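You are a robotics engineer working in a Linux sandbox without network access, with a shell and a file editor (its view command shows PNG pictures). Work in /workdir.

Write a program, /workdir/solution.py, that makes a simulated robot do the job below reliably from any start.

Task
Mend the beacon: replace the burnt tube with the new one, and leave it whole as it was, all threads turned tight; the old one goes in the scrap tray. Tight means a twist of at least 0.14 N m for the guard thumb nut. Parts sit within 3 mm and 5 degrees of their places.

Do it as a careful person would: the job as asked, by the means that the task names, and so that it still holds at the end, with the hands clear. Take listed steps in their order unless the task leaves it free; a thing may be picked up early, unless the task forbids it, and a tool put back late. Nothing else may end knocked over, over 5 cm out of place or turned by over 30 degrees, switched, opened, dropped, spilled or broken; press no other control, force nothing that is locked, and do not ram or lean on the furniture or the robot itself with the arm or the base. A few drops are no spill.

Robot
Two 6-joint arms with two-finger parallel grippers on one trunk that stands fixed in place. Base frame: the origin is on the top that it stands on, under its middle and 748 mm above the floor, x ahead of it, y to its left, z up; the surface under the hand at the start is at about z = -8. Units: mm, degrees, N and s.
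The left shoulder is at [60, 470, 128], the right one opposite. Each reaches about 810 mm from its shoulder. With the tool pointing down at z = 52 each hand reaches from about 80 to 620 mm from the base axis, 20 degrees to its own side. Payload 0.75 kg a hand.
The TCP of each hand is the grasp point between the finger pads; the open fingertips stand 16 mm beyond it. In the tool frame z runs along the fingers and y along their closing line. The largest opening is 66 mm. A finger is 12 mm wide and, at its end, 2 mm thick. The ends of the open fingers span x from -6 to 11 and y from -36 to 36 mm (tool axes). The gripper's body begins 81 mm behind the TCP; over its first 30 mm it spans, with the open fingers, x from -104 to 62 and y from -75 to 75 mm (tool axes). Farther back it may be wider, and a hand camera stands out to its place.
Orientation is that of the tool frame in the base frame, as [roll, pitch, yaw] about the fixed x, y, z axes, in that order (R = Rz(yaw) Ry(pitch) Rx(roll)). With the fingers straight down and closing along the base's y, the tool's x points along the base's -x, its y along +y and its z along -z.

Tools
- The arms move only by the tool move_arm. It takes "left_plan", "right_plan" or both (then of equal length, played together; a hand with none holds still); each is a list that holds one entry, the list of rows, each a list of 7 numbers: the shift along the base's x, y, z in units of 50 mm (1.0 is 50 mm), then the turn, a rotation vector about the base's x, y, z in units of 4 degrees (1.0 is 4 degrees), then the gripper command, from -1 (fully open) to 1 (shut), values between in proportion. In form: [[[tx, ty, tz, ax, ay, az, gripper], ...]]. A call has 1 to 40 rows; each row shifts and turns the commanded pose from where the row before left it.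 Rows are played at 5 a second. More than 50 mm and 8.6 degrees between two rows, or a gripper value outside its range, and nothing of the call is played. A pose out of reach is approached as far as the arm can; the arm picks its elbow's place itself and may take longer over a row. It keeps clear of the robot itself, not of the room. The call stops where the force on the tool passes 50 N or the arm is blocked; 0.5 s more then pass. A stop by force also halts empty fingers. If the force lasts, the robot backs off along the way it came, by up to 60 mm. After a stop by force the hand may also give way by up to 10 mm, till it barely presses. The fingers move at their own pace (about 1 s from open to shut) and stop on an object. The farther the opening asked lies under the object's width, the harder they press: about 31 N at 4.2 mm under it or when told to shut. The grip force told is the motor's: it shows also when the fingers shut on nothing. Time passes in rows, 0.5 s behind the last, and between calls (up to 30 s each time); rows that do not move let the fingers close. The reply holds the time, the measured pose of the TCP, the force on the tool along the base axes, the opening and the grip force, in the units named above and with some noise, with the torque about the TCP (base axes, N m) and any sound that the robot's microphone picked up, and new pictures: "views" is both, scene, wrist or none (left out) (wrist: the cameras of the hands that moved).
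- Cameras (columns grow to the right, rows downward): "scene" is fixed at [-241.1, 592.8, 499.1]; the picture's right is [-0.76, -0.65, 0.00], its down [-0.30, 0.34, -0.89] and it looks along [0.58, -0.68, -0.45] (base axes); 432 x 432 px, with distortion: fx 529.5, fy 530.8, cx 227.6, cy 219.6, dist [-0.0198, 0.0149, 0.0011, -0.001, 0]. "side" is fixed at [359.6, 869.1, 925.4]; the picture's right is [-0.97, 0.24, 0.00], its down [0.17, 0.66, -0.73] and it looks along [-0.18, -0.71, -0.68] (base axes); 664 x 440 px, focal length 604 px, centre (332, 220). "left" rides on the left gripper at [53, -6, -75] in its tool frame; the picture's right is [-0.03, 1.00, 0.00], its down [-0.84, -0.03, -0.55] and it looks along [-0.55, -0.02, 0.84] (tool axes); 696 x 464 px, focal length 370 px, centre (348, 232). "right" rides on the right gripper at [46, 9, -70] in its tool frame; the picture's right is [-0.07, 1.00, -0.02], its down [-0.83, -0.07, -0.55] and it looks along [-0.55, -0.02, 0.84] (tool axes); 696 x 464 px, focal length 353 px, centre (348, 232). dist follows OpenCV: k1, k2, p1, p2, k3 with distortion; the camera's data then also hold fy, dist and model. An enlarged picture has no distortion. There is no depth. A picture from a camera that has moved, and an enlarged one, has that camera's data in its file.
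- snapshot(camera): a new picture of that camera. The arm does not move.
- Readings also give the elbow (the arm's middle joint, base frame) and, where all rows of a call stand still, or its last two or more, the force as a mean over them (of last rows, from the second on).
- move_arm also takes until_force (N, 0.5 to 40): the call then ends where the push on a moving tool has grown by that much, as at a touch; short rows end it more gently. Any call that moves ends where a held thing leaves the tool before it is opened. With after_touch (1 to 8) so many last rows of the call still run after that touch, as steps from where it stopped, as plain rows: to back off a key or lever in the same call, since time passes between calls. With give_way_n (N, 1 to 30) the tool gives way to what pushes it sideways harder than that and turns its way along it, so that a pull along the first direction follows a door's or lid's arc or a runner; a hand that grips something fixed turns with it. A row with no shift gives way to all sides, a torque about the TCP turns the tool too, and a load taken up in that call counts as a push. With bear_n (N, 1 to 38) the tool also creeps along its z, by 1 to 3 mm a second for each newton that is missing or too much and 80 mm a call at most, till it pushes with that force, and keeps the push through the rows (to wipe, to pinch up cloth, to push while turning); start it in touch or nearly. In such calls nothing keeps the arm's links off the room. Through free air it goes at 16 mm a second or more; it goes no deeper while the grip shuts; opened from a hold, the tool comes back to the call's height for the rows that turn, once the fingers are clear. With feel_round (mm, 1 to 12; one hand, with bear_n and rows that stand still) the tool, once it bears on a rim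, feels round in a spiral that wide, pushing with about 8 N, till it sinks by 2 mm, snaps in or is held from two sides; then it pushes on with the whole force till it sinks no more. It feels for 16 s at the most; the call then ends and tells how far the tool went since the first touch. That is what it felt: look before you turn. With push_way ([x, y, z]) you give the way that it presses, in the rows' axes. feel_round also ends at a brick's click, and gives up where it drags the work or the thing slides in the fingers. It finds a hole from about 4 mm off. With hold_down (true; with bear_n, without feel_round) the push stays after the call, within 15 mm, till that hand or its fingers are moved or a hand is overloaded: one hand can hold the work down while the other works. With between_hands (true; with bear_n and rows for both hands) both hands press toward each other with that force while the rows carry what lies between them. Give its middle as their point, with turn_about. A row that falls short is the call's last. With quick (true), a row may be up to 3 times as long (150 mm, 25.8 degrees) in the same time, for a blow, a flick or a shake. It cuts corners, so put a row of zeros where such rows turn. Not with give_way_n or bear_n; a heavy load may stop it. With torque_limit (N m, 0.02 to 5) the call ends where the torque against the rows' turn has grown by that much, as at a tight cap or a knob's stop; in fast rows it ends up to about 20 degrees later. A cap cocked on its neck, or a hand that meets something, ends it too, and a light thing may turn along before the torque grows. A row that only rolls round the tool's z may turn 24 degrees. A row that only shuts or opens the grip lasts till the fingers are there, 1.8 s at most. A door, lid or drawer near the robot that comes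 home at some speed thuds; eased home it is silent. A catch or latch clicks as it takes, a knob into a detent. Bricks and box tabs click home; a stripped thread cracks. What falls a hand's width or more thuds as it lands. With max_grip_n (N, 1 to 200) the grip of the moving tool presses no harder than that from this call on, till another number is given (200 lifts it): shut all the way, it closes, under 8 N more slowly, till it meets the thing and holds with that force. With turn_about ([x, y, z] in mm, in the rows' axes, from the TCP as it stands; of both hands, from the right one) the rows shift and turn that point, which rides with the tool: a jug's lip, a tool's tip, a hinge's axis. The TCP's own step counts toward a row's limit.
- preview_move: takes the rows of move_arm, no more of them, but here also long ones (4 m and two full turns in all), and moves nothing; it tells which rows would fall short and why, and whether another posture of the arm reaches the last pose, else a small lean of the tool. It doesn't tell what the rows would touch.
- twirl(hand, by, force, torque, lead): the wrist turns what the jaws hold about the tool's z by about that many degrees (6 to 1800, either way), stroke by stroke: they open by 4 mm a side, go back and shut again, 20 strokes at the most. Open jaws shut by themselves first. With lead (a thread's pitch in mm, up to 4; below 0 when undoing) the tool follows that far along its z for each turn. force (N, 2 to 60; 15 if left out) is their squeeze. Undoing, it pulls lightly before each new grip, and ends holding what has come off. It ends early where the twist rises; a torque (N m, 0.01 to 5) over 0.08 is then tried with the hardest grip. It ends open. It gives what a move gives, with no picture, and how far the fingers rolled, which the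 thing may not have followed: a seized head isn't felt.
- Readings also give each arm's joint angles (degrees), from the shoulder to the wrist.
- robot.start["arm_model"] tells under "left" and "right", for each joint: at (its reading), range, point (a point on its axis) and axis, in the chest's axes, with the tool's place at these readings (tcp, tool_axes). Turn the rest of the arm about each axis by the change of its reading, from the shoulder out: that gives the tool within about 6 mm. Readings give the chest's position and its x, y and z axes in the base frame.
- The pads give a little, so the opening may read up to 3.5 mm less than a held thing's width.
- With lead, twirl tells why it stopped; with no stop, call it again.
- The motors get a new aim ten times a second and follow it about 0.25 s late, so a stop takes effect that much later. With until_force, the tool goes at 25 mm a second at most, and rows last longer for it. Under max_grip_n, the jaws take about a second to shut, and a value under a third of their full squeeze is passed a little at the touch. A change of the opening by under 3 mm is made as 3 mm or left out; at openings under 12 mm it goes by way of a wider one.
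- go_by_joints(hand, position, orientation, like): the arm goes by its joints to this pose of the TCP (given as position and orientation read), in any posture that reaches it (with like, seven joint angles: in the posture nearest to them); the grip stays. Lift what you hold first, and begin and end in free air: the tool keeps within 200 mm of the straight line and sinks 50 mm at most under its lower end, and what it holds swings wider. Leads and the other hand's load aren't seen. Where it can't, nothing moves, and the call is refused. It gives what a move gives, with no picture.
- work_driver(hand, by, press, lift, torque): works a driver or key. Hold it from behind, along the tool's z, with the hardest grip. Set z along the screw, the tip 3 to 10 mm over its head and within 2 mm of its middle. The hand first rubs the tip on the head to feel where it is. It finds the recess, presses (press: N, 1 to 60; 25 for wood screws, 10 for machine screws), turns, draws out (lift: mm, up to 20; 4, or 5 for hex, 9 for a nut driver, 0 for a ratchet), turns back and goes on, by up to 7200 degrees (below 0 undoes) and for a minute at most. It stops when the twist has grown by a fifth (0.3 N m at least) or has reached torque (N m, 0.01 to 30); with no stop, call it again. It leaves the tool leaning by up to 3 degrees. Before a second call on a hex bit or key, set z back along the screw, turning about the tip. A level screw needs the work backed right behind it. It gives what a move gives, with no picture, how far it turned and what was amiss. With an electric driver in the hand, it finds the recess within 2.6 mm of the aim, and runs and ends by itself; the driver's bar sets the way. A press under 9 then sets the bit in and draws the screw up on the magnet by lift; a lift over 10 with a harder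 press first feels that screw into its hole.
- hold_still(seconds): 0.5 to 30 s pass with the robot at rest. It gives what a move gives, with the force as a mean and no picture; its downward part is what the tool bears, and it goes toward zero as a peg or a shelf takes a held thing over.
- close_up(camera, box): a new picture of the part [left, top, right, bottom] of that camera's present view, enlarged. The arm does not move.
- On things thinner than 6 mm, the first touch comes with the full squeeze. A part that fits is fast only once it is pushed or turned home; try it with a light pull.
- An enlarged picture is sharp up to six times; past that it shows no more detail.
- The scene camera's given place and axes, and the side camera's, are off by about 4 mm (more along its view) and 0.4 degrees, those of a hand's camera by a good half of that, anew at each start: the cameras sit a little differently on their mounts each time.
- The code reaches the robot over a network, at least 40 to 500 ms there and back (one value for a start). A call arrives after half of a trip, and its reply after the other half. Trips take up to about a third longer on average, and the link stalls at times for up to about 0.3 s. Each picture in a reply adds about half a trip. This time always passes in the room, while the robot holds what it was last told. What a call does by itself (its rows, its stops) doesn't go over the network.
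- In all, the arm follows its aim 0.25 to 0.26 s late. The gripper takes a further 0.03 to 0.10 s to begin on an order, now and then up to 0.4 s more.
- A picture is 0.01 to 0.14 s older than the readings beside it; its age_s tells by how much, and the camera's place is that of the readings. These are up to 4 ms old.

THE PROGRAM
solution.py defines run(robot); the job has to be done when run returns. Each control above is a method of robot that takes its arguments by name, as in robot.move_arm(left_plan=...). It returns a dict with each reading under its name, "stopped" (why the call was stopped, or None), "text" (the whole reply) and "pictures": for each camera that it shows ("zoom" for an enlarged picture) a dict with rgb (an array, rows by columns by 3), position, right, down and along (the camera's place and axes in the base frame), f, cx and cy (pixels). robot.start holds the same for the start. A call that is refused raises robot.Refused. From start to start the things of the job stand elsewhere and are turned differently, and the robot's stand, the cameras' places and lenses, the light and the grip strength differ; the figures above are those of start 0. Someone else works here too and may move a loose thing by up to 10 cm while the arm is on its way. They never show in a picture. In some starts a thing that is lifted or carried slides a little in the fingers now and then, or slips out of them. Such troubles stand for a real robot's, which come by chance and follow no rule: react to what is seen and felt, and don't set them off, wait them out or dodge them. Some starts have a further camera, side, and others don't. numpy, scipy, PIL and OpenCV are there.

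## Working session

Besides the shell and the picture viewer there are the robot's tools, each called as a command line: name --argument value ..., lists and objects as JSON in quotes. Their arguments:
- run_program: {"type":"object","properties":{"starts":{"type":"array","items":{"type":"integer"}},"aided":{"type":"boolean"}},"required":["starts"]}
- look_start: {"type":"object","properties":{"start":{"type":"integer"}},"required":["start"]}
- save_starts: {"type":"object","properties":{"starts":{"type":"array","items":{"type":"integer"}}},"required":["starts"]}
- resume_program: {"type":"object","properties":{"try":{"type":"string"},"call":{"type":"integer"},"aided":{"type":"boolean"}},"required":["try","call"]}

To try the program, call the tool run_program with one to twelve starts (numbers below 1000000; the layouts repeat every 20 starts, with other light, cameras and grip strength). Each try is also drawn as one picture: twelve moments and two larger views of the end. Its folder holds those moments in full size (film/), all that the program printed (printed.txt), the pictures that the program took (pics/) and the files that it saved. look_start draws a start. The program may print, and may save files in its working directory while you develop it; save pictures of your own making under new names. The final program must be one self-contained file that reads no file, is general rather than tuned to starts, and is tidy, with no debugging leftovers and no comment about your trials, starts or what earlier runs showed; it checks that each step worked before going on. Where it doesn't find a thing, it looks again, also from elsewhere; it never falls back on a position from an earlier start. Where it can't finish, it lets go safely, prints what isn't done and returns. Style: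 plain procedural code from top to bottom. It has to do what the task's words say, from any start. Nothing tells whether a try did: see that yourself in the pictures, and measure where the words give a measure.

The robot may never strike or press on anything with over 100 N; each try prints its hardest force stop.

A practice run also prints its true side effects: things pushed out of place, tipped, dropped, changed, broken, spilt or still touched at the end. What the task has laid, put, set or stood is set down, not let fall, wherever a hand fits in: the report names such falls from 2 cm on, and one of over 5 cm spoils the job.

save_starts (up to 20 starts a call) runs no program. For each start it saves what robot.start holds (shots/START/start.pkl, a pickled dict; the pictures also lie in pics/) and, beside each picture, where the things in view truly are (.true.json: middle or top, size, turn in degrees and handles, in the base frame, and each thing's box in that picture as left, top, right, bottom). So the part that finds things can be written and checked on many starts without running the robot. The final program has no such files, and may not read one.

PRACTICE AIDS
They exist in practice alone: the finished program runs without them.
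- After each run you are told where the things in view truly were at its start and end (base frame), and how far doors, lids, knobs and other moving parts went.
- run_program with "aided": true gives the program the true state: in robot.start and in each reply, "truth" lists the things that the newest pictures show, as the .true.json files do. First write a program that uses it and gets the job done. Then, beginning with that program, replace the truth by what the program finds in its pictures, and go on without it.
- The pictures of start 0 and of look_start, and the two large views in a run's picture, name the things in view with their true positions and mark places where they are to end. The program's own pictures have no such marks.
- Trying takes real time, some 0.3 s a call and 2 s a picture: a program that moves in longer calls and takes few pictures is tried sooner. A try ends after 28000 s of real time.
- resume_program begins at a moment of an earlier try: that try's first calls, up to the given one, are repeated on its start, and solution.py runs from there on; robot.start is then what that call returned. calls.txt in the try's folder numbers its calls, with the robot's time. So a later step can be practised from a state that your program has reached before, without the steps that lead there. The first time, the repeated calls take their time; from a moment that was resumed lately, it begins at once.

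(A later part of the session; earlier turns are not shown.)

```bash
cd /workdir && cat src/p3* src/p4*
```

```text
# ---------------------------------------------------------------- pictures

def aim_camera(view, errors):
    """Give a view the camera's true pose."""
    p, R = corrected(view["hand"], view["read"], errors)
    view["C"] = p + R @ (view["mount"][0] + errors[9:12])
    view["R"] = R @ turn(errors[12:15]) @ view["mount"][1]
    view["fingers"] = dict(view["fingers"], p=p, R=R)
    return view


def look(hand):
    picture = call("snapshot", camera=hand)["pictures"][hand]
    p, R = read_pose(hand)
    axes = np.array([picture["right"], picture["down"], picture["along"]]).T
    view = dict(hand=hand, read=(p, R), fingers=fingers(p, R, opening(hand)),
                mount=(R.T @ (picture["position"] - p), R.T @ Rotation.from_matrix(axes).as_matrix()),
                image=cv2.GaussianBlur(picture["rgb"].astype(np.float32), (0, 0), 0.8),
                f=picture["f"], centre=np.array([picture["cx"], picture["cy"]]) - 0.5)
    return aim_camera(view, S["errors"][hand])


def project(view, points):
    seen = (points - view["C"]) @ view["R"]
    return seen[..., :2] / np.maximum(seen[..., 2:], 1e-3) * view["f"] + view["centre"]


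def at_height(view, pixel, z):
    ray = view["R"] @ np.r_[(pixel - view["centre"]) / view["f"], 1]
    return view["C"] + ray * (z - view["C"][2]) / ray[2]


def in_view(view, pixels):
    return ((pixels > 2) & (pixels < np.array(view["image"].shape[1::-1]) - 3)).all(-1)


def sample(image, pixels):
    """The image's values at any array of pixels."""
    flat = np.zeros((pixels.size // 2048 + 1, 1024, 2), np.float32)
    flat.flat[:pixels.size] = pixels.clip(-9, 9999).ravel()
    values = cv2.remap(image, flat, None, cv2.INTER_LINEAR, borderMode=cv2.BORDER_REPLICATE)
    values = values.reshape((-1,) + image.shape[2:])[:pixels.size // 2]
    return values.reshape(pixels.shape[:-1] + image.shape[2:])


def hues(view):
    """Red over green and green over blue, as logarithms."""
    return -np.diff(np.log(cv2.GaussianBlur(view["image"], (0, 0), 1) + 8))


def bare_table(view):
    """1 where the picture has the table's colour."""
    if "table" not in view:
        alike = norm(hues(view) - S["table hue"][view["hand"]]) < 0.085
        light = view["image"].mean(-1)
        alike &= light > 45
        alike &= light > 0.5 * np.median(light[alike] if alike.any() else 0)
        view["table"] = cv2.medianBlur(alike.astype(np.uint8), 5).astype(np.float32)
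    return view["table"]


def plain(view):
    """Where the picture is white or grey."""
    return norm(hues(view) - S["table hue"][view["hand"]] - [0.16, 0.14]) < 0.13


def redness(view):
    hue = hues(view) - S["table hue"][view["hand"]]
    return np.float32((hue[..., 0] > 0.6) & (hue[..., 1] < 0.6))


def blobs(mask, least):
    """The pixels of each patch in a mask, the largest first."""
    count, labels, stats, _ = cv2.connectedComponentsWithStats(mask.astype(np.uint8))
    order = sorted(range(1, count), key=lambda i: -stats[i, cv2.CC_STAT_AREA])
    return [np.argwhere(labels == i)[:, ::-1] for i in order if stats[i, cv2.CC_STAT_AREA] > least]


# ---------------------------------------------------------- fitting shapes

def hidden(t, points, camera, margin):
    """Which points a thing hides from a camera."""
    points, camera = to_local(t, points), to_local(t, camera)
    result = np.zeros(len(points), bool)
    for s in t["shape"][0]:
        if s["opaque"]:
            a = points @ s["planes"][:, :3].T + s["planes"][:, 3] - margin
            b = s["planes"] @ np.r_[camera, 1] - margin
            crossing = a / np.where(abs(a - b) < 1e-9, 1e-9, a - b)
            enters = np.where(a > b, crossing, 0).max(1, initial=0)
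            result |= enters < np.where(a <= b, crossing, 1).min(1, initial=1)
    return result


def edges(view, t, others=()):
    """The edges of a thing that a view should show."""
    solids, creases = t["shape"]
    camera, found = to_local(t, view["C"]), list(creases)
    for s in solids:
        if s["seen"]:
            ahead = unit(s["points"].mean(0) - camera)
            across = unit(np.cross(ahead, [0.6, 0.1, 0.2]))
            seen = (s["points"] - camera) @ np.array([across, np.cross(ahead, across), ahead]).T
            flat = (1000 * seen[:, :2] / np.maximum(seen[:, 2:], 1)).astype(np.float32)
            rim = cv2.convexHull(flat, clockwise=True, returnPoints=False)[:, 0]
            found.append(outline(s["points"][rim], s["step"], s["shade"]))
    E = np.vstack(found)
    E = np.c_[to_world(t, E[:, :3]), E[:, 3:6] @ t["R"].T, E[:, 6]]
    E = E[~hidden(t, E[:, :3], view["C"], -0.3)]
    for other in others:
        E = E[~hidden(other, E[:, :3], view["C"], 0.7)]
    return E


def shown(view, t, others=()):
    """The share of a thing's edges that is in the picture and clear of the fingers and of other things."""
    pixels = project(view, edges(view, t, [*others, view["fingers"]])[:, :3])
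    return in_view(view, pixels).sum() / max(len(edges(view, t)), 1)


def edge_pixels(view, E):
    pixels = project(view, E[:, :3])
    along = unit(project(view, E[:, :3] + 0.2 * E[:, 3:6]) - pixels)
    return pixels, along[:, ::-1] * [-1, 1]


def match_edges(view, E, reach):
    """For each edge point: itself, its pixel and normal, the way to the picture's edge, a weight."""
    E = E[in_view(view, project(view, E[:, :3]))]
    pixels, normals = edge_pixels(view, E)
    steps = np.arange(-reach - 1.5, reach + 1.6, 0.5)
    across = pixels[:, None] + steps[:, None] * normals[:, None]
    along = (normals[:, ::-1] * [1.5, -1.5])[:, None]
    profile = sum(sample(view["image"], across + k * along) for k in (-1, 0, 1)) / 3
    change = profile[:, 2:] - profile[:, :-2]
    slope, steps = norm(change), steps[2:-2]
    before, here, after = slope[:, :-2], slope[:, 1:-1], slope[:, 2:]
    peak = (here >= before) & (here > after) & (change[:, 1:-1].sum(-1) * E[:, 6:] <= 0)
    merit = peak * np.sqrt(np.clip(here - 3, 0, 40)) * np.exp(-(steps / reach) ** 2)
    best = np.arange(len(E)), merit.argmax(1)
    found = merit[best] > 0
    finer = 0.25 * (before - after)[best] / np.minimum((before - 2 * here + after)[best], -1e-6)
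    weights = np.clip((here[best] - 3) / 6, 0, 1) * found
    return E[:, :3], pixels, normals, steps[best[1]] + finer * found, weights


def robust_step(J, misses, weights, spread, x, sigma):
    """A least-squares step that discounts stray edges and keeps x within about sigma."""
    step = np.zeros(len(x))
    for _ in range(4):
        w = 0.3 * weights / (spread + (misses - J @ step) ** 2 / spread) ** 2
        step = np.linalg.solve(J.T @ (J * w[:, None]) + np.diag(1 / sigma ** 2),
                               J.T @ (w * misses) - x / sigma ** 2)
    return step


def moved(t, x):
    return dict(t, p=t["p"] + x[:3], R=turn(x[3:6]) @ t["R"])


def fit(views, t, sigma, others=(), reaches=(6, 4, 3, 2, 2)):
    """Shift and turn a thing, by about sigma, onto its edges. "match" is the share found."""
    sigma, x = np.maximum(sigma, 1e-3), np.zeros(6)
    for reach in reaches:
        now, rows = moved(t, x), []
        for view in views:
            E = edges(view, now, [*others, view["fingers"]])
            points, _, normals, misses, weights = match_edges(view, E, reach)
            seen = (points - view["C"]) @ view["R"]
            slope = np.c_[normals, -(normals * seen[:, :2]).sum(1) / seen[:, 2]]
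            slope = slope * view["f"] / seen[:, 2:] @ view["R"].T
            rows.append(np.c_[slope, np.radians(np.cross(points - now["p"], slope)), misses, weights])
        rows = np.vstack(rows)
        J, misses, weights = rows[:, :6], rows[:, 6], rows[:, 7]
        step = robust_step(J, misses, weights, reach / 2, x, sigma)
        x += step
    return dict(moved(t, x), match=weights @ (abs(misses - J @ step) < 1) / max(len(rows), 40))


def best_match(things):
    return max(filter(None, things), default=None, key=lambda t: t["match"])


def edge_field(view):
    """The direction of the edges round each pixel, as a doubled angle."""
    if "field" not in view:
        gx, gy = cv2.Sobel(view["image"], -1, 1, 0) / 8, cv2.Sobel(view["image"], -1, 0, 1) / 8
        xx, xy, yy = (gx * gx).sum(2), (gx * gy).sum(2), (gy * gy).sum(2)
        field = np.dstack([xx - yy, 2 * xy]) / (xx + yy + 30)[..., None]
        view["field"] = cv2.GaussianBlur(field, (0, 0), 1.5)
    return view["field"]


def search(view, guesses, span, sigma, others=(), tries=4):
    """Slide each guess over a span in x, y and z, and fit the likeliest places."""
    step = 3 * norm(guesses[0]["p"] - view["C"]) / view["f"]
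    ticks = [np.arange(-int(s / step), int(s / step) + 1) * step for s in span]
    shifts = np.stack(np.meshgrid(*ticks), -1).reshape(-1, 3)
    likely = []
    for t in guesses:
        E = edges(view, t, others)
        E = E[::max(1, len(E) // 90)]
        nx, ny = edge_pixels(view, E)[1].T
        pixels = project(view, E[:, :3] + shifts[:, None])
        agreement = (sample(edge_field(view), pixels) * np.c_[nx * nx - ny * ny, 2 * nx * ny]).sum(-1)
        score = (agreement * in_view(view, pixels)).sum(1) / max(len(E), 1)
        for _ in range(tries):
            best = shifts[score.argmax()]
            likely.append((score.max(), dict(t, p=t["p"] + best)))
            score[norm(shifts - best) < 2.5 * step] = -1
    likely.sort(key=lambda pair: -pair[0])
    return best_match(fit([view], t, sigma, others) for _, t in likely[:tries])


def spun(t, angles):
    return [dict(t, R=yawed(angle) @ t["R"]) for angle in angles]


def raised(t, by):
    return dict(t, p=t["p"] + UP * by)


# --------------------------------------------------- the table and its map

CELL = 5
GRID = np.stack(np.meshgrid(np.arange(-200, 700, CELL), np.arange(-650, 700, CELL), 0.0,
                            indexing="ij"), -1)[:, :, 0]
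HOME = {"left": np.array([330.0, 380, 330]), "right": np.array([310.0, -330, 330])}


def table_height():
    return S["level"] - BASE_HEIGHT * S["size"]


def cells(points):
    index = np.round((points[..., :2] - GRID[0, 0, :2]) / CELL).astype(int)
    return np.clip(index, 0, np.array(GRID.shape[:2]) - 1)


def body(t):
    return to_world(t, np.vstack([s["points"] for s in t["shape"][0]]))


def footprint(points):
    """The cells under a convex body."""
    rim = cv2.convexHull(cells(points)[:, ::-1].astype(np.int32))
    return cv2.fillConvexPoly(np.zeros(GRID.shape[:2], np.uint8), rim, 1) > 0


def distance_from(mask):
    return ndimage.distance_transform_edt(~mask) * CELL


def carve(views):
    """Map the heights of all that is not known by name: what hides the bare table is solid."""
    heights = np.full(GRID.shape[:2], 300.0)
    paper = np.zeros(GRID.shape[:2])
    for view in views:
        for z in range(288, -1, -12):
            pixels = project(view, GRID + UP * (table_height() + z))
            empty = in_view(view, pixels) & (sample(bare_table(view), pixels) > 0.9)
            heights[empty] = np.minimum(heights[empty], z)
        vote = (view["image"].mean(-1) > 60) * np.where(plain(view), 1, -1)
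        paper += in_view(view, pixels) * sample(vote.astype(np.float32), pixels)
    depth = np.zeros(GRID.shape[1])
    for i in range(cells(np.array([150, 0]))[0], len(GRID)):  # the leaflet leans back from its foot
        depth = (depth + CELL) * (heights[i] > 0)
        heights[i] = np.minimum(heights[i], np.where(paper[i] > 0, 20, 140) + 1.6 * depth)
    heights = ndimage.median_filter(heights, 3)
    heights[(GRID[..., 0] < 30) & (abs(GRID[..., 1]) < 350)] = 0  # open air behind the table
    for t in S["things"].values():
        heights[distance_from(footprint(body(t))) < 18] = 0
    S["fixed"] = heights


def height_map(but=()):
    """How high things stand over the table, leaving out those named."""
    heights = S["fixed"].copy()
    x, y = GRID[..., 0], GRID[..., 1]
    heights[np.hypot(x, y) < 60] = 110  # the mast's foot
    heights[(x < 25) & (abs(y) < 30)] = 600  # and its pole
    for name, t in S["things"].items():
        for s in t["shape"][0] if name not in but else ():
            points = to_world(t, s["points"])
            under = footprint(points)
            heights[under] = np.maximum(heights[under], points[:, 2].max() - table_height())
    return heights


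def hand_points(p, R, width):
    """Points all over the hand, but for its fingertips."""
    tip, middle, root = finger_sections(width)
    finger = np.vstack([*np.linspace(tip, middle, 7)[1:], root])
    return p + np.vstack([finger, finger * [1, -1, 1], HAND_POINTS]) @ R.T


def crowding(heights, p, R, width):
    """0 where the hand has room to spare, growing as it comes near things or into them."""
    points = hand_points(p, R, width)
    total = 0
    for spread, weight in ((0, 1), (8, 0.3), (18, 0.05)):
        near = (points + hoop(spread, 0, count=6)[:, None]).reshape(-1, 3)
        depth = heights[tuple(cells(near).T)] + table_height() + 5 - near[:, 2]
        total += weight * np.clip(depth.max(), 0, 20)
    return total


def hardship(hand, heights, p, R, width=66):
    return strain(hand, p, R) + crowding(heights, p, R, width)


def facing(target, R, distance, aside=0):
    """Where the TCP has to be for its camera to show a target clear of the fingers."""
    return target - R @ (CAMERA + distance * unit(np.array([-0.36, aside, 0.93])))


def survey(shift=0):
    """Look over the whole table from above with both hands."""
    for hand in HANDS:
        p, R = pose(hand)
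        move(hand, [p[0] - 20, p[1], 330], R)
    views = []
    for hand, side in zip(HANDS, (1, -1)):
        for x, y, lean in ((320, 200, 10), (210, 110, 10), (90, 100, 0), (90, 170, 22), (220, 240, 15)):
            move(hand, [x, side * (y + shift), 330], down(180, -lean), 45)
            views.append(look(hand))
        move(hand, HOME[hand], down(180), 45)
        views.append(look(hand))
        seen = np.vstack([hues(v)[v["image"].mean(-1) > 60] for v in views if v["hand"] == hand])
        counts = ndimage.gaussian_filter(np.histogram2d(*seen.T, 100, [[-1, 1], [-1, 1]])[0], 1)
        common = np.argwhere((counts == ndimage.maximum_filter(counts, 7)) & (counts > 0.2 * counts.max()))
        S["table hue"][hand] = min(common, key=sum) / 50 - 0.99  # the bluest common colour
    return views


# ------------------------------------------------------------- calibration

def whole_beacon(p, R):
    return dict(thing("base", p, R), shape=assembly(S["fitted"]))


def sight_beacon(views):
    """Find the whole beacon by its amber dome; give the views that agree on it, each with its fit."""
    found = []
    for view in views:
        hue = hues(view)
        amber = ndimage.binary_closing((hue[..., 0] > 0.3) & (hue[..., 1] > 0.7), iterations=4)
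        for blob in blobs(amber, 400)[:3]:
            guess = whole_beacon(at_height(view, blob.mean(0), 75) - UP * 45, np.eye(3))
            t = search(view, spun(guess, range(-180, 0, 9)), [20, 20, 0], [9, 9, 15, 3, 3, 5],
                       [view["fingers"]])
            if t["match"] > 0.5 and shown(view, t) > 0.4:
                found.append((view, t))
    if not found:
        return []
    best = max(found, key=lambda pair: pair[1]["match"] * shown(*pair))[1]
    found = [(view, t if t["R"][:, 0] @ best["R"][:, 0] > 0 else dict(t, R=t["R"] @ yawed(180)))
             for view, t in found]
    return [(view, t) for view, t in found
            if norm(t["p"] - best["p"]) < 90 and t["R"][:, 0] @ best["R"][:, 0] > 0.97]


def calibrate(sightings):
    """Find both arms' errors, and the beacon's place and size, from views of it and of the fingers."""
    def unpack(x):
        base = dict(whole_beacon(x[30:33], yawed(x[33])), size=1 + x[34])
        return dict(left=x[:15], right=x[15:30]), base

    def misses(x, pairs):
        errors, base = unpack(x)
        result = []
        for view, on_base, points, targets, normals, _ in pairs:
            aim_camera(view, errors[view["hand"]])
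            pixels = project(view, to_world(base if on_base else view["fingers"], points))
            result.append(((targets - pixels) * normals).sum(1))
        return np.concatenate(result)

    arm_sigma = [1.5, 1.5, 1.5, 3, 3, 3, 1, 1, 1, 2.2, 2.2, 2.2, 0.2, 0.2, 0.2]
    sigma = np.array(arm_sigma * 2 + [1e4, 1e4, 1e4, 1e4, 0.03])
    x = np.r_[np.zeros(30), sightings[-1][1]["p"], heading(sightings[-1][1]["R"][:, 0]), 0]
    fits = [(view, True, dict(t)) for view, t in sightings]
    for view in S["finger views"]:
        fits.append((view, False, fit([dict(view, fingers=NOTHING)], view["fingers"], [3, 3, 3, 0, 0, 0],
                                      reaches=(14, 10, 6, 4, 3, 2))))
    for reach, spreads in ((3, (50, 10, 3, 1)), (3, (1, 1)), (2, (0.7, 0.7))):
        pairs = []
        for view, on_base, t in fits:
            E = edges(view, t, [view["fingers"]] * on_base)
            points, pixels, normals, way, weights = match_edges(view, E, reach)
            pairs.append((view, on_base, to_local(t, points), pixels + normals * way[:, None], normals, weights))
        weights = np.concatenate([pair[-1] for pair in pairs])
        for spread in spreads:
            now = misses(x, pairs)
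            J = np.array([now - misses(x + nudge, pairs) for nudge in np.eye(len(x)) / 1000]).T * 1000
            x += robust_step(J, now, weights * max(spread, 1) ** 2, spread, x, sigma)
        left = misses(x, pairs)
        errors, base = unpack(x)
        fits = [(view, on_base, base if on_base else view["fingers"]) for view, on_base, _ in fits]
    S.update(errors=errors, size=base["size"], base=base, level=base["p"][2])
    S["things"]["base"] = base
    return np.mean(abs(left[weights > 0]) < 1)


def close_sightings(hand, count):
    """See the beacon from near by, in postures as unlike one another as there is room for."""
    heights, target = height_map(), S["base"]["p"] + UP * 20
    home = heading(SHOULDER[hand] - target)
    turns = [leaning(lean, home + side) @ down(yaw) for lean in (0, 15, 30, 45)
             for side in (-60, -30, 0, 30, 60) for yaw in home + np.arange(-100, 101, 25)]
    poses = [(facing(target, R, distance), R) for R in turns for distance in (215, 270)]
    poses = [(p, R) for p, R in poses if p[2] > target[2] + 125 and hardship(hand, heights, p, R) == 0]
    postures = np.array([joints_for(hand, *pair) for pair in poses]).reshape(-1, 6) * [1, 2, 2, 1.5, 1.5, 0.6]
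    chosen = [postures[:, 1].argmax()] if poses else []
    while 0 < len(chosen) < count:
        chosen.append(norm(postures[:, None] - postures[chosen]).min(1).argmax())
    sightings = []
    for i in sorted(set(chosen), key=lambda i: postures[i, 5]):
        if not sightings:
            move(hand, (poses[i][0] + HOME[hand] * [1, 1, 1.3]) / 2, down(180), 45)
        move(hand, *poses[i], 40)
        view = look(hand)
        t = search(view, [S["base"]], [20, 20, 0], [9, 9, 9, 3, 3, 3], [view["fingers"]])
        sightings.append((view, t))
    move(hand, (pose(hand)[0] + HOME[hand] * [1, 1, 1.3]) / 2, down(180), 45)
    move(hand, HOME[hand], down(180), 45)
    return [(view, t) for view, t in sightings if t["match"] > 0.45]


def take_bearings():
    """Survey the table, calibrate the arms on the beacon and give the views."""
    views = survey()
    sightings = sight_beacon(views)
    if not sightings:
        views += survey(60)
        sightings = sight_beacon(views)
    if not sightings:
        raise RuntimeError("the beacon was not found")
    S["finger views"] = views[2::3]
    calibrate(sightings)
    carve([aim_camera(view, S["errors"][view["hand"]]) for view in views])
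    sightings = [(view, S["base"]) for view, _ in sightings]
    S["main"] = min(HANDS, key=lambda hand: norm(SHOULDER[hand] - S["base"]["p"]))
    for hand in HANDS:
        closer = close_sightings(hand, 6 if hand == S["main"] else 4)
        sightings += closer
        views += [view for view, _ in closer]
    if calibrate(sightings) < 0.6:
        raise RuntimeError("the views of the beacon do not agree")
    arrow = [sum(sample(view["image"], project(view, to_world(S["base"], [0, y, 0]))).sum()
                 for view, _ in sightings) for y in (-43.5, 43.5)]
    if arrow[1] > arrow[0]:  # the base's -y is the side with the white arrow
        S["base"]["R"] = S["base"]["R"] @ yawed(180)
    return [aim_camera(view, S["errors"][view["hand"]]) for view in views]
```

```bash
cd /workdir && cat src/p5*
```

```text
# ------------------------------------------------------------ holding parts

# For each part: the fingertips' height on it, its width there, the squeeze.
GRIPS = {"guard": (79.5, 22.7, 25), "dome": (46, 54.3, 15), "lens": (36, 46.3, 15),
         "ring": (4, 40.3, 15), "nut": (6, 20.7, 20), "tube": (7, 23.7, 20)}


def holds(hand, kind):
    return -4.5 < opening(hand) - GRIPS[kind][1] * S["size"] < 2.5


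def gap_for(kind):
    return min(66, GRIPS[kind][1] * S["size"] + (9 if kind == "nut" else 14))


def waist_of(t):
    """The point of a part that comes between the pads."""
    return UP * (GRIPS[t["kind"]][0] + 5)


def carried(hand):
    """The thing in a hand, where it is now."""
    (p, R), t = pose(hand), S["held"][hand]
    return dict(t, p=p + R @ t["p"], R=R @ t["R"])


def note_hold(hand, t, hand_pose=None):
    p, R = hand_pose or pose(hand)
    S["held"][hand] = dict(t, p=R.T @ (t["p"] - p), R=R.T @ t["R"])


def begin_hold(hand, name, t, hand_pose=None):
    """The fingers have taken a round thing and brought its axis into the plane between them."""
    S["things"].pop(name, None)
    note_hold(hand, dict(t, name=name), hand_pose)
    t = S["held"][hand]
    axis, waist = t["R"][:, 2], waist_of(t)
    gripped = to_world(t, waist) * [1, 0, 1]
    t["R"] = turn(np.degrees(np.cross(axis, unit(axis * [1, 0, 1])))) @ t["R"]
    t["p"] = t["p"] + gripped - to_world(t, waist)


def watch_hold(hand):
    """Break off if the fingers have lost their part, and note where that was."""
    if hand in S["held"] and opening(hand) < 0.6 * GRIPS[S["held"][hand]["kind"]][1]:
        t = carried(hand)
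        del S["held"][hand]
        S["things"][t["name"]] = resting(t["kind"], t["p"])[0][0]
        raise Slipped


def measure_hold(hand, view, keyed=False):
    """See how the part lies in the fingers now; keyed: also where its stripe is."""
    t = carried(hand)
    swivel = 3 * (t["kind"] == "guard")
    seen = fit([view], t, [2, 2, 2, 0.5, 0.5, swivel])
    if seen["match"] < 0.8:
        waist, R = to_world(t, waist_of(t)), pose(hand)[1]
        tips = [turn(R[:, 1] * angle) for angle in range(-12, 13, 4)]
        guesses = [dict(t, p=waist + tip @ (t["p"] - waist), R=tip @ t["R"]) for tip in tips]
        slid = search(view, guesses, [5, 5, 6], [2, 2, 2, 2, 2, swivel], [view["fingers"]], 8)
        seen = slid if slid["match"] > seen["match"] + 0.15 else seen
    if seen["match"] > 0.35:
        note_hold(hand, keyed and by_stripe(view, seen) or seen)


def pose_to_put(hand, goal):
    """The hand's pose that brings what it holds to a goal."""
    R = goal["R"] @ S["held"][hand]["R"].T
    return goal["p"] - R @ S["held"][hand]["p"], R


def pose_to_take(t):
    """The hand's pose on an upright part, with the camera on the part's -y side."""
    R = t["R"] @ down(-90)
    return to_world(t, UP * GRIPS[t["kind"]][0]) - R @ TIP, R


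def travel(hand, p, R):
    """Go to a pose, no higher than it takes to clear all that is on the way."""
    heights = ndimage.maximum_filter(height_map(), 5) + table_height()
    points = np.vstack([hand_points(0, np.eye(3), opening(hand)), TIP])
    if hand in S["held"]:
        points = np.vstack([points, body(S["held"][hand])])
    start, start_R = pose(hand)
    level = min(start[2], p[2])
    for at, q in zip(np.linspace(start, p, 25), np.linspace(joints(hand), joints_for(hand, p, R), 25)):
        there = at + points @ chain(hand, q)[1].T
        needed = at[2] + (heights[tuple(cells(there).T)] - there[:, 2]).max() + 10
        level = max(level, min(needed, table_height() + 240))
    stages = [(np.r_[start[:2], level], start_R)] * int(level > start[2] + 3)
    stages += [(np.r_[p[:2], level], R)] * int(level > p[2] + 3) + [(p, R)]
    step = 12 if crowding(S["fixed"], p, R, opening(hand)) > 10 else 30
    for stage in stages:
        stopped = move(hand, *stage, step)
        if "left the tool" in stopped:
            stopped = move(hand, *stage, step)
        if collided(stopped):
            raise RuntimeError("an arm met something on its way")
        mend_aim(hand, lead_of(hand))


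def go_home(hand):
    if norm(pose(hand)[0] - HOME[hand]) > 30:
        travel(hand, HOME[hand], down(180))


def take_turn(hand, width):
    """Clear the table's middle for one hand, and open it."""
    go_home("right" if hand == "left" else "left")
    if S["width"][hand] != width:
        grip(hand, width)


def close_on(hand, name, t, p, R):
    """Go down to a thing and grip it; tell whether the fingers have it."""
    above = (pose(hand)[0] - p) @ UP
    settle(hand, p + UP * above, R, 2, 3)
    lower(hand, p + UP * 8, R, 12)
    short = lower(hand, p, R)
    if short < 5:
        settle(hand, p + UP * short, R, 1.2, 3)
        grip(hand, 0, GRIPS[t["kind"]][2])
        if holds(hand, t["kind"]):
            begin_hold(hand, name, t)
            return True
    let_go(hand, t)
    return False


def let_go(hand, t):
    """Open the fingers round a thing and rise clear of it."""
    S["held"].pop(hand, None)
    ease(hand)
    grip(hand, gap_for(t["kind"]))
    p, R = pose(hand)
    move(hand, p + UP * 12, R, 6)
    move(hand, np.r_[p[:2], body(t)[:, 2].max() + 45], R)


def parking_place(hand):
    """A clear place for the part in a hand, near the beacon and out of the hands' way."""
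    heights, kind = height_map(), S["held"][hand]["kind"]
    top = body(thing(kind, np.zeros(3), np.eye(3)))[:, 2].max()
    by_tube = norm(GRID - S["things"].get("new tube", S["base"])["p"]) < 0.7 * top
    room = distance_from((heights > 0) | (GRID[..., 0] < 20) | (S["ceiling"] < top + 15) | by_tube)
    spare = room - GRIPS[kind][1] / 2 - 30 * (kind == "guard")
    cost = norm(GRID - S["base"]["p"]) - 4 * np.minimum(spare, 35) + 1e4 * (spare < 12)
    cost += 0.5 * abs(norm((GRID - SHOULDER[hand])[..., :2]) - 370)
    best = (np.inf, None)
    for i in np.argsort(cost[::3, ::3], axis=None)[:250]:
        place, spent = GRID[::3, ::3].reshape(-1, 3)[i] + UP * table_height(), cost[::3, ::3].flat[i]
        for yaw in (0, 30, -30, 60, -60, 90, -90) if spent < best[0] else ():
            t = thing(kind, place, yawed(heading(carried(hand)["R"][:, 0]) + yaw))
            p, R = pose_to_put(hand, t)
            trouble = hardship(hand, heights, p, R, gap_for(kind)) + strain(hand, p + UP * 70, R)
            trouble += max(0, 15 - room[tuple(cells(body(t)).T)].min())
            best = min(best, (spent + 50 * trouble + 0.3 * abs(yaw), t), key=lambda pair: pair[0])
    return best[1]


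def set_down(hand, goal):
    """Stand what the hand holds on the table."""
    p, R = pose_to_put(hand, goal)
    travel(hand, p + UP * 22, R)
    measure_hold(hand, look(hand))
    p, R = pose_to_put(hand, goal)
    lower(hand, p + UP * 6, R, 8)
    lower(hand, p - UP * 2, R, 2.5)
    t = carried(hand)
    S["things"][t["name"]] = dict(goal, p=np.r_[t["p"][:2], goal["p"][2]])
    let_go(hand, t)


# ------------------------------------------------------------ finding things

# How a part can rest on the table: its tilt and the height of its origin.
RESTS = {"tube": ((0, 11.3), (103, 20.1), (37, 12)), "guard": ((0, 0), (112.7, 49.4), (102, 38.6)),
         "dome": ((0, 0), (95.7, 33.2)), "lens": ((0, 0), (90, 23.15)), "ring": ((0, 0), (87, 19.6)),
         "nut": ((0, 0), (90, 10.35))}
LEAST_MATCH = {**dict.fromkeys(RESTS, 0.55), "tube": 0.5, "lens": 0.45}


def set_fitted(parts):
    S["fitted"] = parts
    S["base"] = S["things"]["base"] = dict(S["base"], shape=assembly(parts))


def follow_base(view, others=(), span=15):
    """Bring the base's place up to date; tell whether the view shows it."""
    others = [*others, *map(carried, S["held"])]
    sigma = [3, 3, 0.7 if view["hand"] == S["main"] else 3, 0, 0, 3]
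    guess = dict(S["base"], p=np.r_[S["base"]["p"][:2], S["level"]])
    t = fit([view], guess, sigma, others)
    if t["match"] < 0.7:
        turns = 6 * np.arange(-(span // 9), span // 9 + 1)
        elsewhere = search(view, spun(guess, turns), [span, span, 0], sigma, others)
        t = elsewhere if elsewhere["match"] > t["match"] + 0.1 else t
    block, rest = dict(t, shape=([BLOCK], [])), dict(t, shape=(t["shape"][0][1:], []))
    rim = fit([view], block, [1, 1, 3, 0, 0, 1], [rest, *others], (5, 3, 2, 2))
    seen = t["match"] > 0.5 or t["match"] > 0.3 and t["match"] + rim["match"] > 1.05
    if seen:
        S["base"] = S["things"]["base"] = t
    return seen


def outlooks(hand, target, distance, aside=0):
    """Poses that show a target, the easiest first."""
    heights, home = height_map(), heading(SHOULDER[hand] - target)
    found = []
    for yaw in (0, 60, -60, 120, -120):
        turns = [leaning(lean, home) @ down(home + yaw) for lean in (0, 15, -15, 30, 45)]
        poses = [(facing(target, R, distance + more, aside), R) for more in (0, 50) for R in turns]
        costs = [strain(hand, p, R) + crowding(heights, p - UP * 10, R, 66) for p, R in poses]
        found.append((min(costs), poses[np.argmin(costs)]))
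    found.sort(key=lambda pair: pair[0])
    return [outlook for cost, outlook in found if cost < found[0][0] + 3]


def find_base(hand):
    for outlook in outlooks(hand, S["base"]["p"], 340):
        travel(hand, *outlook)
        if follow_base(look(hand), span=120):
            return
    raise RuntimeError("the beacon's base was not found")


def approach_base(hand, p, R, top=0):
    """See where the beacon is now and hover clear above it, over a pose on it; give the view."""
    before = S["base"]
    hanging = pose(hand)[0][2] - body(carried(hand))[:, 2].min() if hand in S["held"] else 16
    over = np.r_[p[:2], max(body(before)[:, 2].max(), top) + hanging + 16]
    sideways, _, ahead = (np.r_[p[:2], before["p"][2]] - over) @ R - CAMERA
    for _ in range(3):
        heights, (at, facing_R) = height_map(), along_with(before, S["base"], over, R)
        places = [at + facing_R[:, 0] * max(0, sideways + 0.36 * ahead) * share for share in (1, 0.5, 0)]
        travel(hand, min(places, key=lambda place: hardship(hand, heights, place, facing_R)), facing_R)
        view = look(hand)
        if follow_base(view):
            move(hand, *along_with(before, S["base"], over, R), 20)
            return view
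        find_base(hand)
    raise RuntimeError("the beacon's base was not found")


def sight_on_beacon(hand, kind, x, grasp):
    """The part as it is seen in its seat or caught above it, or None."""
    take_turn(hand, gap_for(kind))
    view = approach_base(hand, *grasp(seated(kind, x)), body(seated(kind, x))[:, 2].max())
    t = seated(kind, x)
    sigma = [1.5, 1.5, 1.5, 1, 1, 2 * (kind == "guard")]
    for height in [0, 3, 6] if kind == "nut" else [0]:
        seen = fit([view], raised(t, height), sigma)
        if seen["match"] > 0.6:
            return seen
    guesses = [raised(t, height) for height in np.arange(0, CATCHES[kind][0][0] + 3, 3)]
    seen = search(view, guesses, [6, 6, 0], [2, 2, 3, 3, 3, sigma[5]])
    return seen if seen["match"] > 0.5 else None


def resting(kind, place, over=0):
    """For each way in which a part can rest on the table, or at a height over it: guesses of it round a place."""
    ways = []
    for angle, height in RESTS[kind]:
        t = thing(kind, np.r_[place[:2], table_height() + (over + height) * S["size"]], turn([angle, 0, 0]))
        guesses = spun(t, range(0, 360, 15) if angle else range(0, 180, 10) if kind == "guard" else [0])
        ways.append([dict(u, p=u["p"] - (body(u).mean(0) - u["p"]) * [0.7, 0.7, 0]) for u in guesses])
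    return ways


def search_rests(view, kind, place, span, over=0):
    """The best fit of a part that rests in any way near a place."""
    fits = [search(view, guesses, [span, span, 0], sigma_for(guesses[0])) for guesses in resting(kind, place, over)]
    return max(fits, key=lambda t: t["match"] * shown(view, t) ** 0.25)


def sigma_for(t):
    return [4, 4, 1.5, 3, 3, 8] if tilt(t["R"]) > 5 else [4, 4, 1.5, 0.3, 0.3, 8 * (t["kind"] == "guard")]


def table_round(view, place, radius):
    """The share of a circle that shows the bare table."""
    return sample(bare_table(view), project(view, place + hoop(radius, 0))).mean()


def sight_tube(views):
    """The new tube: a small white thing on the bare table. Or None."""
    found = []
    for view in views:
        table, light = bare_table(view), view["image"].mean(-1)
        white = plain(view) & (light > 0.9 * (light * table).sum() / (table.sum() + 1))
        for blob in blobs(ndimage.binary_opening(white, iterations=2), 60):
            place = at_height(view, blob.mean(0), table_height() + 18)
            pixel = norm(place - view["C"]) / view["f"]
            alone = table_round(view, place, 45)
            if len(blob) * pixel ** 2 < 3500 and alone > 0.45 and pixel < 2:
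                t = search_rests(view, "tube", place, 20)
                found.append(dict(t, merit=t["match"] * shown(view, t) * alone ** 0.5))
    return max(found, default=None,
               key=lambda t: sum(u["merit"] ** 4 for u in found if norm(u["p"] - t["p"]) < 20) + t["merit"])


def sight_tray(views, near=None):
    """The rectangle that covers the most red and the least bare table; "match" tells how well."""
    red, clear = np.zeros((2,) + GRID.shape[:2], np.float32)
    for view in views:
        pixels = project(view, GRID + UP * (table_height() + 22))
        red += in_view(view, pixels) * sample(redness(view), pixels)
        clear += in_view(view, pixels) * sample(bare_table(view), pixels)
    evidence = (red - clear) / np.maximum(red + clear, 1)
    allowed = GRID[..., 0] > 0 if near is None else norm(GRID - near) < 200
    offsets, trays = GRID[:41, :41] - GRID[20, 20], []
    for yaw in range(0, 180, 10):
        inside = np.float32((abs(offsets @ yawed(yaw)) <= [72, 56, 1]).all(-1))
        score = allowed * cv2.filter2D(evidence, -1, cv2.blur(inside, (3, 3)), borderType=cv2.BORDER_CONSTANT)
        place = GRID.reshape(-1, 3)[score.argmax()] + UP * table_height()
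        trays.append(dict(thing("tray", place, yawed(yaw)), size=1, match=score.max() / inside.sum()))
    return best_match(trays)


def see(view, t):
    """The thing as the view shows it near its last place, or None."""
    others = [u for u in S["things"].values() if norm(u["p"] - t["p"]) > 40]
    turns = (0, -15, 15) if sigma_for(t)[5] else (0,)
    seen = search(view, spun(t, turns), [15, 15, 0], sigma_for(t), others)
    return seen if seen["match"] > LEAST_MATCH[t["kind"]] and shown(view, seen, others) > 0.3 else None


def scour(view, name, radius):
    """The likeliest sighting of a loose part within a radius of its last place, or None."""
    t, found = S["things"][name], []
    parts = [u for key, u in S["things"].items() if key not in (name, "base", "tray")]
    to_open_table = distance_from(S["fixed"] == 0)
    steps = 60 * np.arange(-round(radius / 60), round(radius / 60) + 1)
    middle = np.r_[(0.3 * t["p"] + 0.7 * body(t).mean(0))[:2], table_height()]
    for place in middle + box(steps, steps, (0,)):
        near = norm(place - middle) < radius + 30 and norm(place - view["C"]) < 520
        if not (near and to_open_table[tuple(cells(place))] < 45 and in_view(view, project(view, place))):
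            continue
        on_base = (abs(to_local(S["base"], place)[:2]) < [110, 80]).all()
        for over in (0, BASE_HEIGHT)[:1 + on_base]:
            u = search_rests(view, t["kind"], place, 32, over)
            free = ((abs(to_local(S["base"], u["p"])[:2]) < [80, 50]).all() if over
                    else to_open_table[tuple(cells(u["p"]))] < 12
                    and table_round(view, u["p"], GRIPS[t["kind"]][1] / 2 + 22) > 0.3)
            if free and u["match"] > LEAST_MATCH[t["kind"]] and all(norm(u["p"] - v["p"]) > 17 for v in parts):
                found.append(u)
    return max(found, default=None, key=lambda u: u["match"] * shown(view, u) ** 0.5)


def look_closely(hand, name):
    """A loose part as it is seen from near by, or None. A weak sighting counts once a second view agrees."""
    t, weak = S["things"][name], []
    for outlook in outlooks(hand, body(t).mean(0), 250 if t["kind"] == "guard" else 200)[:3]:
        travel(hand, *outlook)
        view = look(hand)
        seen = best_match([see(view, t), scour(view, name, 0)])
        if seen and (seen["match"] > 0.7 or any(norm(body(seen).mean(0) - middle) < 4 for middle in weak)):
            return seen
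        if not seen and not weak:
            break
        weak += [body(seen).mean(0)] if seen else []
    return None


def find(hand, name):
    """Look for a loose part where it was, then round there, then all over the table."""
    last = S["things"][name]
    take_turn(hand, 66)
    seen = look_closely(hand, name)
    for outlook in outlooks(hand, last["p"], 330)[:3] + [None]:
        if seen:
            break
        travel(hand, *outlook or (HOME[hand], down(180)))
        views = [look(hand)] if outlook else survey()
        hints = filter(None, [scour(view, name, 150 if outlook else 600) for view in views])
        for hint in sorted(hints, key=lambda t: -t["match"])[:5]:
            S["things"][name] = hint
            seen = seen or look_closely(hand, name)
        S["things"][name] = last
    if not seen:
        raise RuntimeError(f"the {name} was not found")
    S["things"][name] = seen
    return seen


# -------------------------------------------------------- standing parts up

def side_grip(t, skew, camera, sideways=0):
    """The hand's pose on a part that is not upright. skew: between the fingers and its axis."""
    top = heading(t["R"][:, 2])
    R = turn(t["R"][:, 2] * sideways) @ leaning(tilt(t["R"]) - skew, top) @ down(top + camera)
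    along = waist_of(t) + UP * 0.2 * max(0, skew - 77 + 8 * (camera == 0))
    return to_world(t, along) - R @ (TIP - [0, 0, 3.5]), R


def side_grips(name, hands):
    """Ways to take a part that is not upright, the best first: cost, hand, pose."""
    t, heights, ways = S["things"][name], height_map(but=[name]), []
    tall = waist_of(t)[2] > 30
    for skew in (45, 55, 70, 80, 90) if tilt(t["R"]) > 60 else (0, 17, 35):
        for camera in (180, 0):
            cannot_stand = skew > (55 if camera else 45) + 15 * tall
            for sideways in (0, 20, -20):
                p, R = side_grip(t, skew, camera, sideways)
                for hand in hands:
                    cost = hardship(hand, heights, p, R, gap_for(t["kind"])) + strain(hand, p + UP * 50, R)
                    cost += 1.5 * cannot_stand + abs(tilt(t["R"]) - skew) / 100 + abs(sideways) / 40
                    ways.append((cost + 0.3 * (camera == 0) + 0.3 * (hand != S["main"]), hand, p, R))
    return sorted(ways, key=lambda way: way[0])


def pick_up(name, hands):
    """Lift a part that is not upright; give the hand that has it, or None."""
    t = S["things"][name]
    _, hand, p, R = side_grips(name, hands)[0]
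    take_turn(hand, gap_for(t["kind"]))
    travel(hand, p + UP * (33 + GRIPS[t["kind"]][1] / 2), R)
    view = look(hand)
    seen = see(view, t) or fit([view], t, sigma_for(t))
    if seen["match"] < 0.35 or not close_on(hand, name, seen, p + to_world(seen, waist_of(t))
                                            - to_world(t, waist_of(t)), R):
        return None
    rise(hand, 25, 10)
    measure_hold(hand, look(hand))
    return hand


def standing_place(hand):
    """Where and how the hand can stand the part that it holds, or else lay it ready for that."""
    heights, held = height_map(), S["held"][hand]
    kind, back = held["kind"], -held["R"][2]  # towards the wrist, in the part's frame
    room = distance_from((heights > 0) | (GRID[..., 0] < 20) | (S["ceiling"] < 80))
    room -= norm(to_local(held, body(held))[:, :2]).max()
    cost = 0.3 * norm(GRID - S["base"]["p"]) - 4 * np.minimum(room, 50) + 1e4 * (room < 15)
    for arm in {hand, S["main"]}:
        cost += (norm((GRID - SHOULDER[arm])[..., :2]) - 370) ** 2 / 120
    best = (np.inf, None)
    for angle, height in RESTS[kind][:2]:
        possible = angle or back[2] > 0.51 - waist_of(held)[2] / 200
        for i in np.argsort(cost[::4, ::4], axis=None)[:100] if possible else ():
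            place = GRID[::4, ::4].reshape(-1, 3)[i] + UP * (table_height() + height * S["size"])
            spent = cost[::4, ::4].flat[i] + 50 * strain(S["main"], place + UP * 90, down(180)) + angle
            for towards in range(0, 360, 20) if spent < best[0] else ():
                t = thing(kind, place, leaning(-angle, towards) @ yawed(towards - heading(back)))
                uses = [(hand, *pose_to_put(hand, t))] + [(S["main"], *side_grip(t, 55, 180))] * (angle > 0)
                trouble = sum(strain(arm, p, R) + strain(arm, p + UP * 60, R) for arm, p, R in uses)
                if spent + 50 * trouble < best[0]:
                    trouble += sum(crowding(heights, p, R, gap_for(kind)) for _, p, R in uses)
                    swing = abs(joints_for(*uses[0]) - joints(hand))[3:].sum()
                    best = min(best, (spent + 50 * trouble + 0.1 * swing, t), key=lambda pair: pair[0])
    return best[1]


def stand_up(name):
    """Find a loose part and, if it lies, stand it up."""
    for _ in range(10):
        upright = tilt(S["things"][name]["R"]) < 10
        t = find(S["main"] if upright else side_grips(name, HANDS)[0][1], name)
        if tilt(t["R"]) < 10:
            return t
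        try:
            hand = pick_up(name, HANDS)
            if hand:
                set_down(hand, standing_place(hand))
        except Slipped:
            continue
    raise RuntimeError(f"the {name} could not be stood up")


# ------------------------------------------------ taking off and putting on

# The heights over its seat at which a part can catch on its way down, and at which it is past that.
CATCHES = {"guard": [(68, 50), (16.7, 0)], "dome": [(60, 45), (3.9, 0)], "lens": [(50, 40), (18, 0)],
           "ring": [(47, 38), (16, 0)], "nut": [(14.5, 6.6)], "tube": [(11.3, 7)]}


def take(hand, name, grasp):
    """Pick up a standing part, turning the hand about it if that gives more room; tell whether that worked."""
    t, heights = S["things"][name], height_map(but=[name])
    take_turn(hand, gap_for(t["kind"]))

    def effort(yaw):
        p, R = grasp(*spun(t, [yaw]))
        return hardship(hand, heights, p, R, gap_for(t["kind"])) + abs(yaw) / 30

    yaw = min(range(-180, 180, 15), key=effort)
    p, R = grasp(*spun(t, [yaw]))
    travel(hand, np.r_[p[:2], body(t)[:, 2].max() + 36], R)
    seen = see(look(hand), t)
    if not seen:
        return False
    turned, = spun(seen, [yaw])
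    if not close_on(hand, name, seen if t["kind"] in ("tube", "guard") else turned, *grasp(turned)):
        return False
    rise(hand, 25, 10)
    return True


def unwedge(hand, name):
    """A part that came off inside the one over it stays on the table when that is set aside."""
    outer = COVERS[COVERS.index(name) + 1]
    t = find(hand, outer)
    if take(hand, outer, pose_to_take):
        S["things"][name] = thing(name, t["p"], t["R"])
        set_down(hand, parking_place(hand))


def lift_off(hand, name, t):
    """Grip a part on the beacon and lift it clear, centred so as not to drag the next; tell whether that worked."""
    p, R = pose_to_take(dict(t, R=S["base"]["R"]))
    if not close_on(hand, name, t, p, R):
        if "match" not in t and name != "guard":  # it was neither seen nor felt
            unwedge(hand, name)
        return False
    set_fitted([part for part in S["fitted"] if part[0] != name])
    p = p + np.clip(0.7 * (S["base"]["p"] - t["p"]), -2, 2) * [1, 1, 0]
    lower(hand, p + UP * 20, R, 7, UP)
    lower(hand, p + UP * (CATCHES[name][0][0] + 12) * S["size"], R, 20, UP)
    return True


def take_off(hand, name, x=0, grasp=pose_to_take, loosen=lift_off):
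    """Take a part off the beacon and park it; if it falls on the way, pick it up again."""
    kind = name.split()[-1]
    for _ in range(6):
        try:
            t = sight_on_beacon(hand, kind, x, grasp)
            if not t and name in S["things"]:
                set_fitted([part for part in S["fitted"] if part != (kind, x)])
                stand_up(name)
                taken = take(hand, name, grasp)
            else:
                taken = loosen(hand, name, t or seated(kind, x))
            if taken:
                set_down(hand, parking_place(hand))
                S["things"][name] = see(look(hand), S["things"][name]) or find(hand, name)
                return
        except Slipped:
            grip(hand, gap_for(kind))
            rise(hand, 30)
    raise RuntimeError(f"the {name} did not come off")


def line_up(hand, kind, height, x, aside):
    """Bring a part down to just over a height above its seat; give the pose that seats it."""
    p, R = pose_to_put(hand, seated(kind, x))
    move(hand, p + UP * (height + (28 if kind == "nut" else 10)), R, 15)  # a nut would hide its stud
    view = look(hand)
    measure_hold(hand, view, kind == "tube")
    follow_base(view, span=6)
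    p, R = pose_to_put(hand, seated(kind, x))
    p = p + aside
    for attempt in range(8):  # joints at rest move in jerks, so a miss is mended by coming down anew
        move(hand, *by_wrist(hand, p + UP * (height + 10), R), 12)
        lower(hand, p + UP * (height + 2.5), R, 2.5)
        askew = turn_vector(R @ pose(hand)[1].T) * [0.3, 0.3, 1 if kind == "guard" else 0.1]
        if max(norm(miss(hand, p, R)[:2]), norm(askew)) < 0.55 + 0.05 * attempt + 0.8 * (height > 30):
            break
    return p, R


def sink(hand, p, R, height):
    """Lower a part to a height above its seat; tell whether it is then seen to be about there."""
    if lower(hand, p + UP * (height - 2), R, 2.5) > 5 and S["held"][hand]["kind"] == "nut":
        play(hand, [row(hand)] * 2, bear_n=3, feel_round=4, push_way=[0, 0, -1])
        mend_aim(hand, S["play"][hand].mean(0))
    measure_hold(hand, look(hand))
    t = carried(hand)
    return t["p"][2] < seated(t["kind"])["p"][2] + height + 2.2 and norm(miss(hand, p, R)[:2]) < 8


def seat(hand, kind, x):
    """Lower the part in the hand onto the beacon, past all that it could catch on."""
    approach_base(hand, *pose_to_put(hand, seated(kind, x)))
    S["heard"] = ""
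    for catch, past in np.array(CATCHES[kind]) * S["size"]:
        for aside in [0, 0, *hoop(1, 0, count=4), *hoop(2, 0, count=6)]:
            if sink(hand, *line_up(hand, kind, catch, x, aside), past):
                break
            ease(hand)
            rise(hand, 10, 7)
        else:
            return False
    if kind == "tube":
        push_home(hand)
    return True


def put_on(hand, name, x=0, grasp=pose_to_take):
    """Fetch a part and set it in its seat, until it is seen to sit there."""
    kind = name.split()[-1]
    known = kind != "tube"
    for _ in range(7):
        if not known and kind == "tube":
            ready_tube()
        elif not known:
            stand_up(name)
        known = False
        try:
            if not take(hand, name, grasp):
                continue
            if not seat(hand, kind, x):
                set_down(hand, standing_place(hand) if kind == "tube" else parking_place(hand))
                continue
            S["things"][name] = carried(hand)
            let_go(hand, S["things"][name])
        except Slipped:
            rise(hand, 30)
        set_fitted(S["fitted"] + [(kind, x)])
        t = sight_on_beacon(hand, kind, x, grasp)
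        if t:
            S["things"][name], known = t, True
            off = t["p"] - seated(kind, x)["p"]
            if norm(off[:2]) < 3 and off[2] < (9 if kind == "nut" else 2.8) and tilt(t["R"]) < 5:
                del S["things"][name]
                return
        set_fitted(S["fitted"][:-1])
    raise RuntimeError(f"the {name} could not be put in its seat")
```

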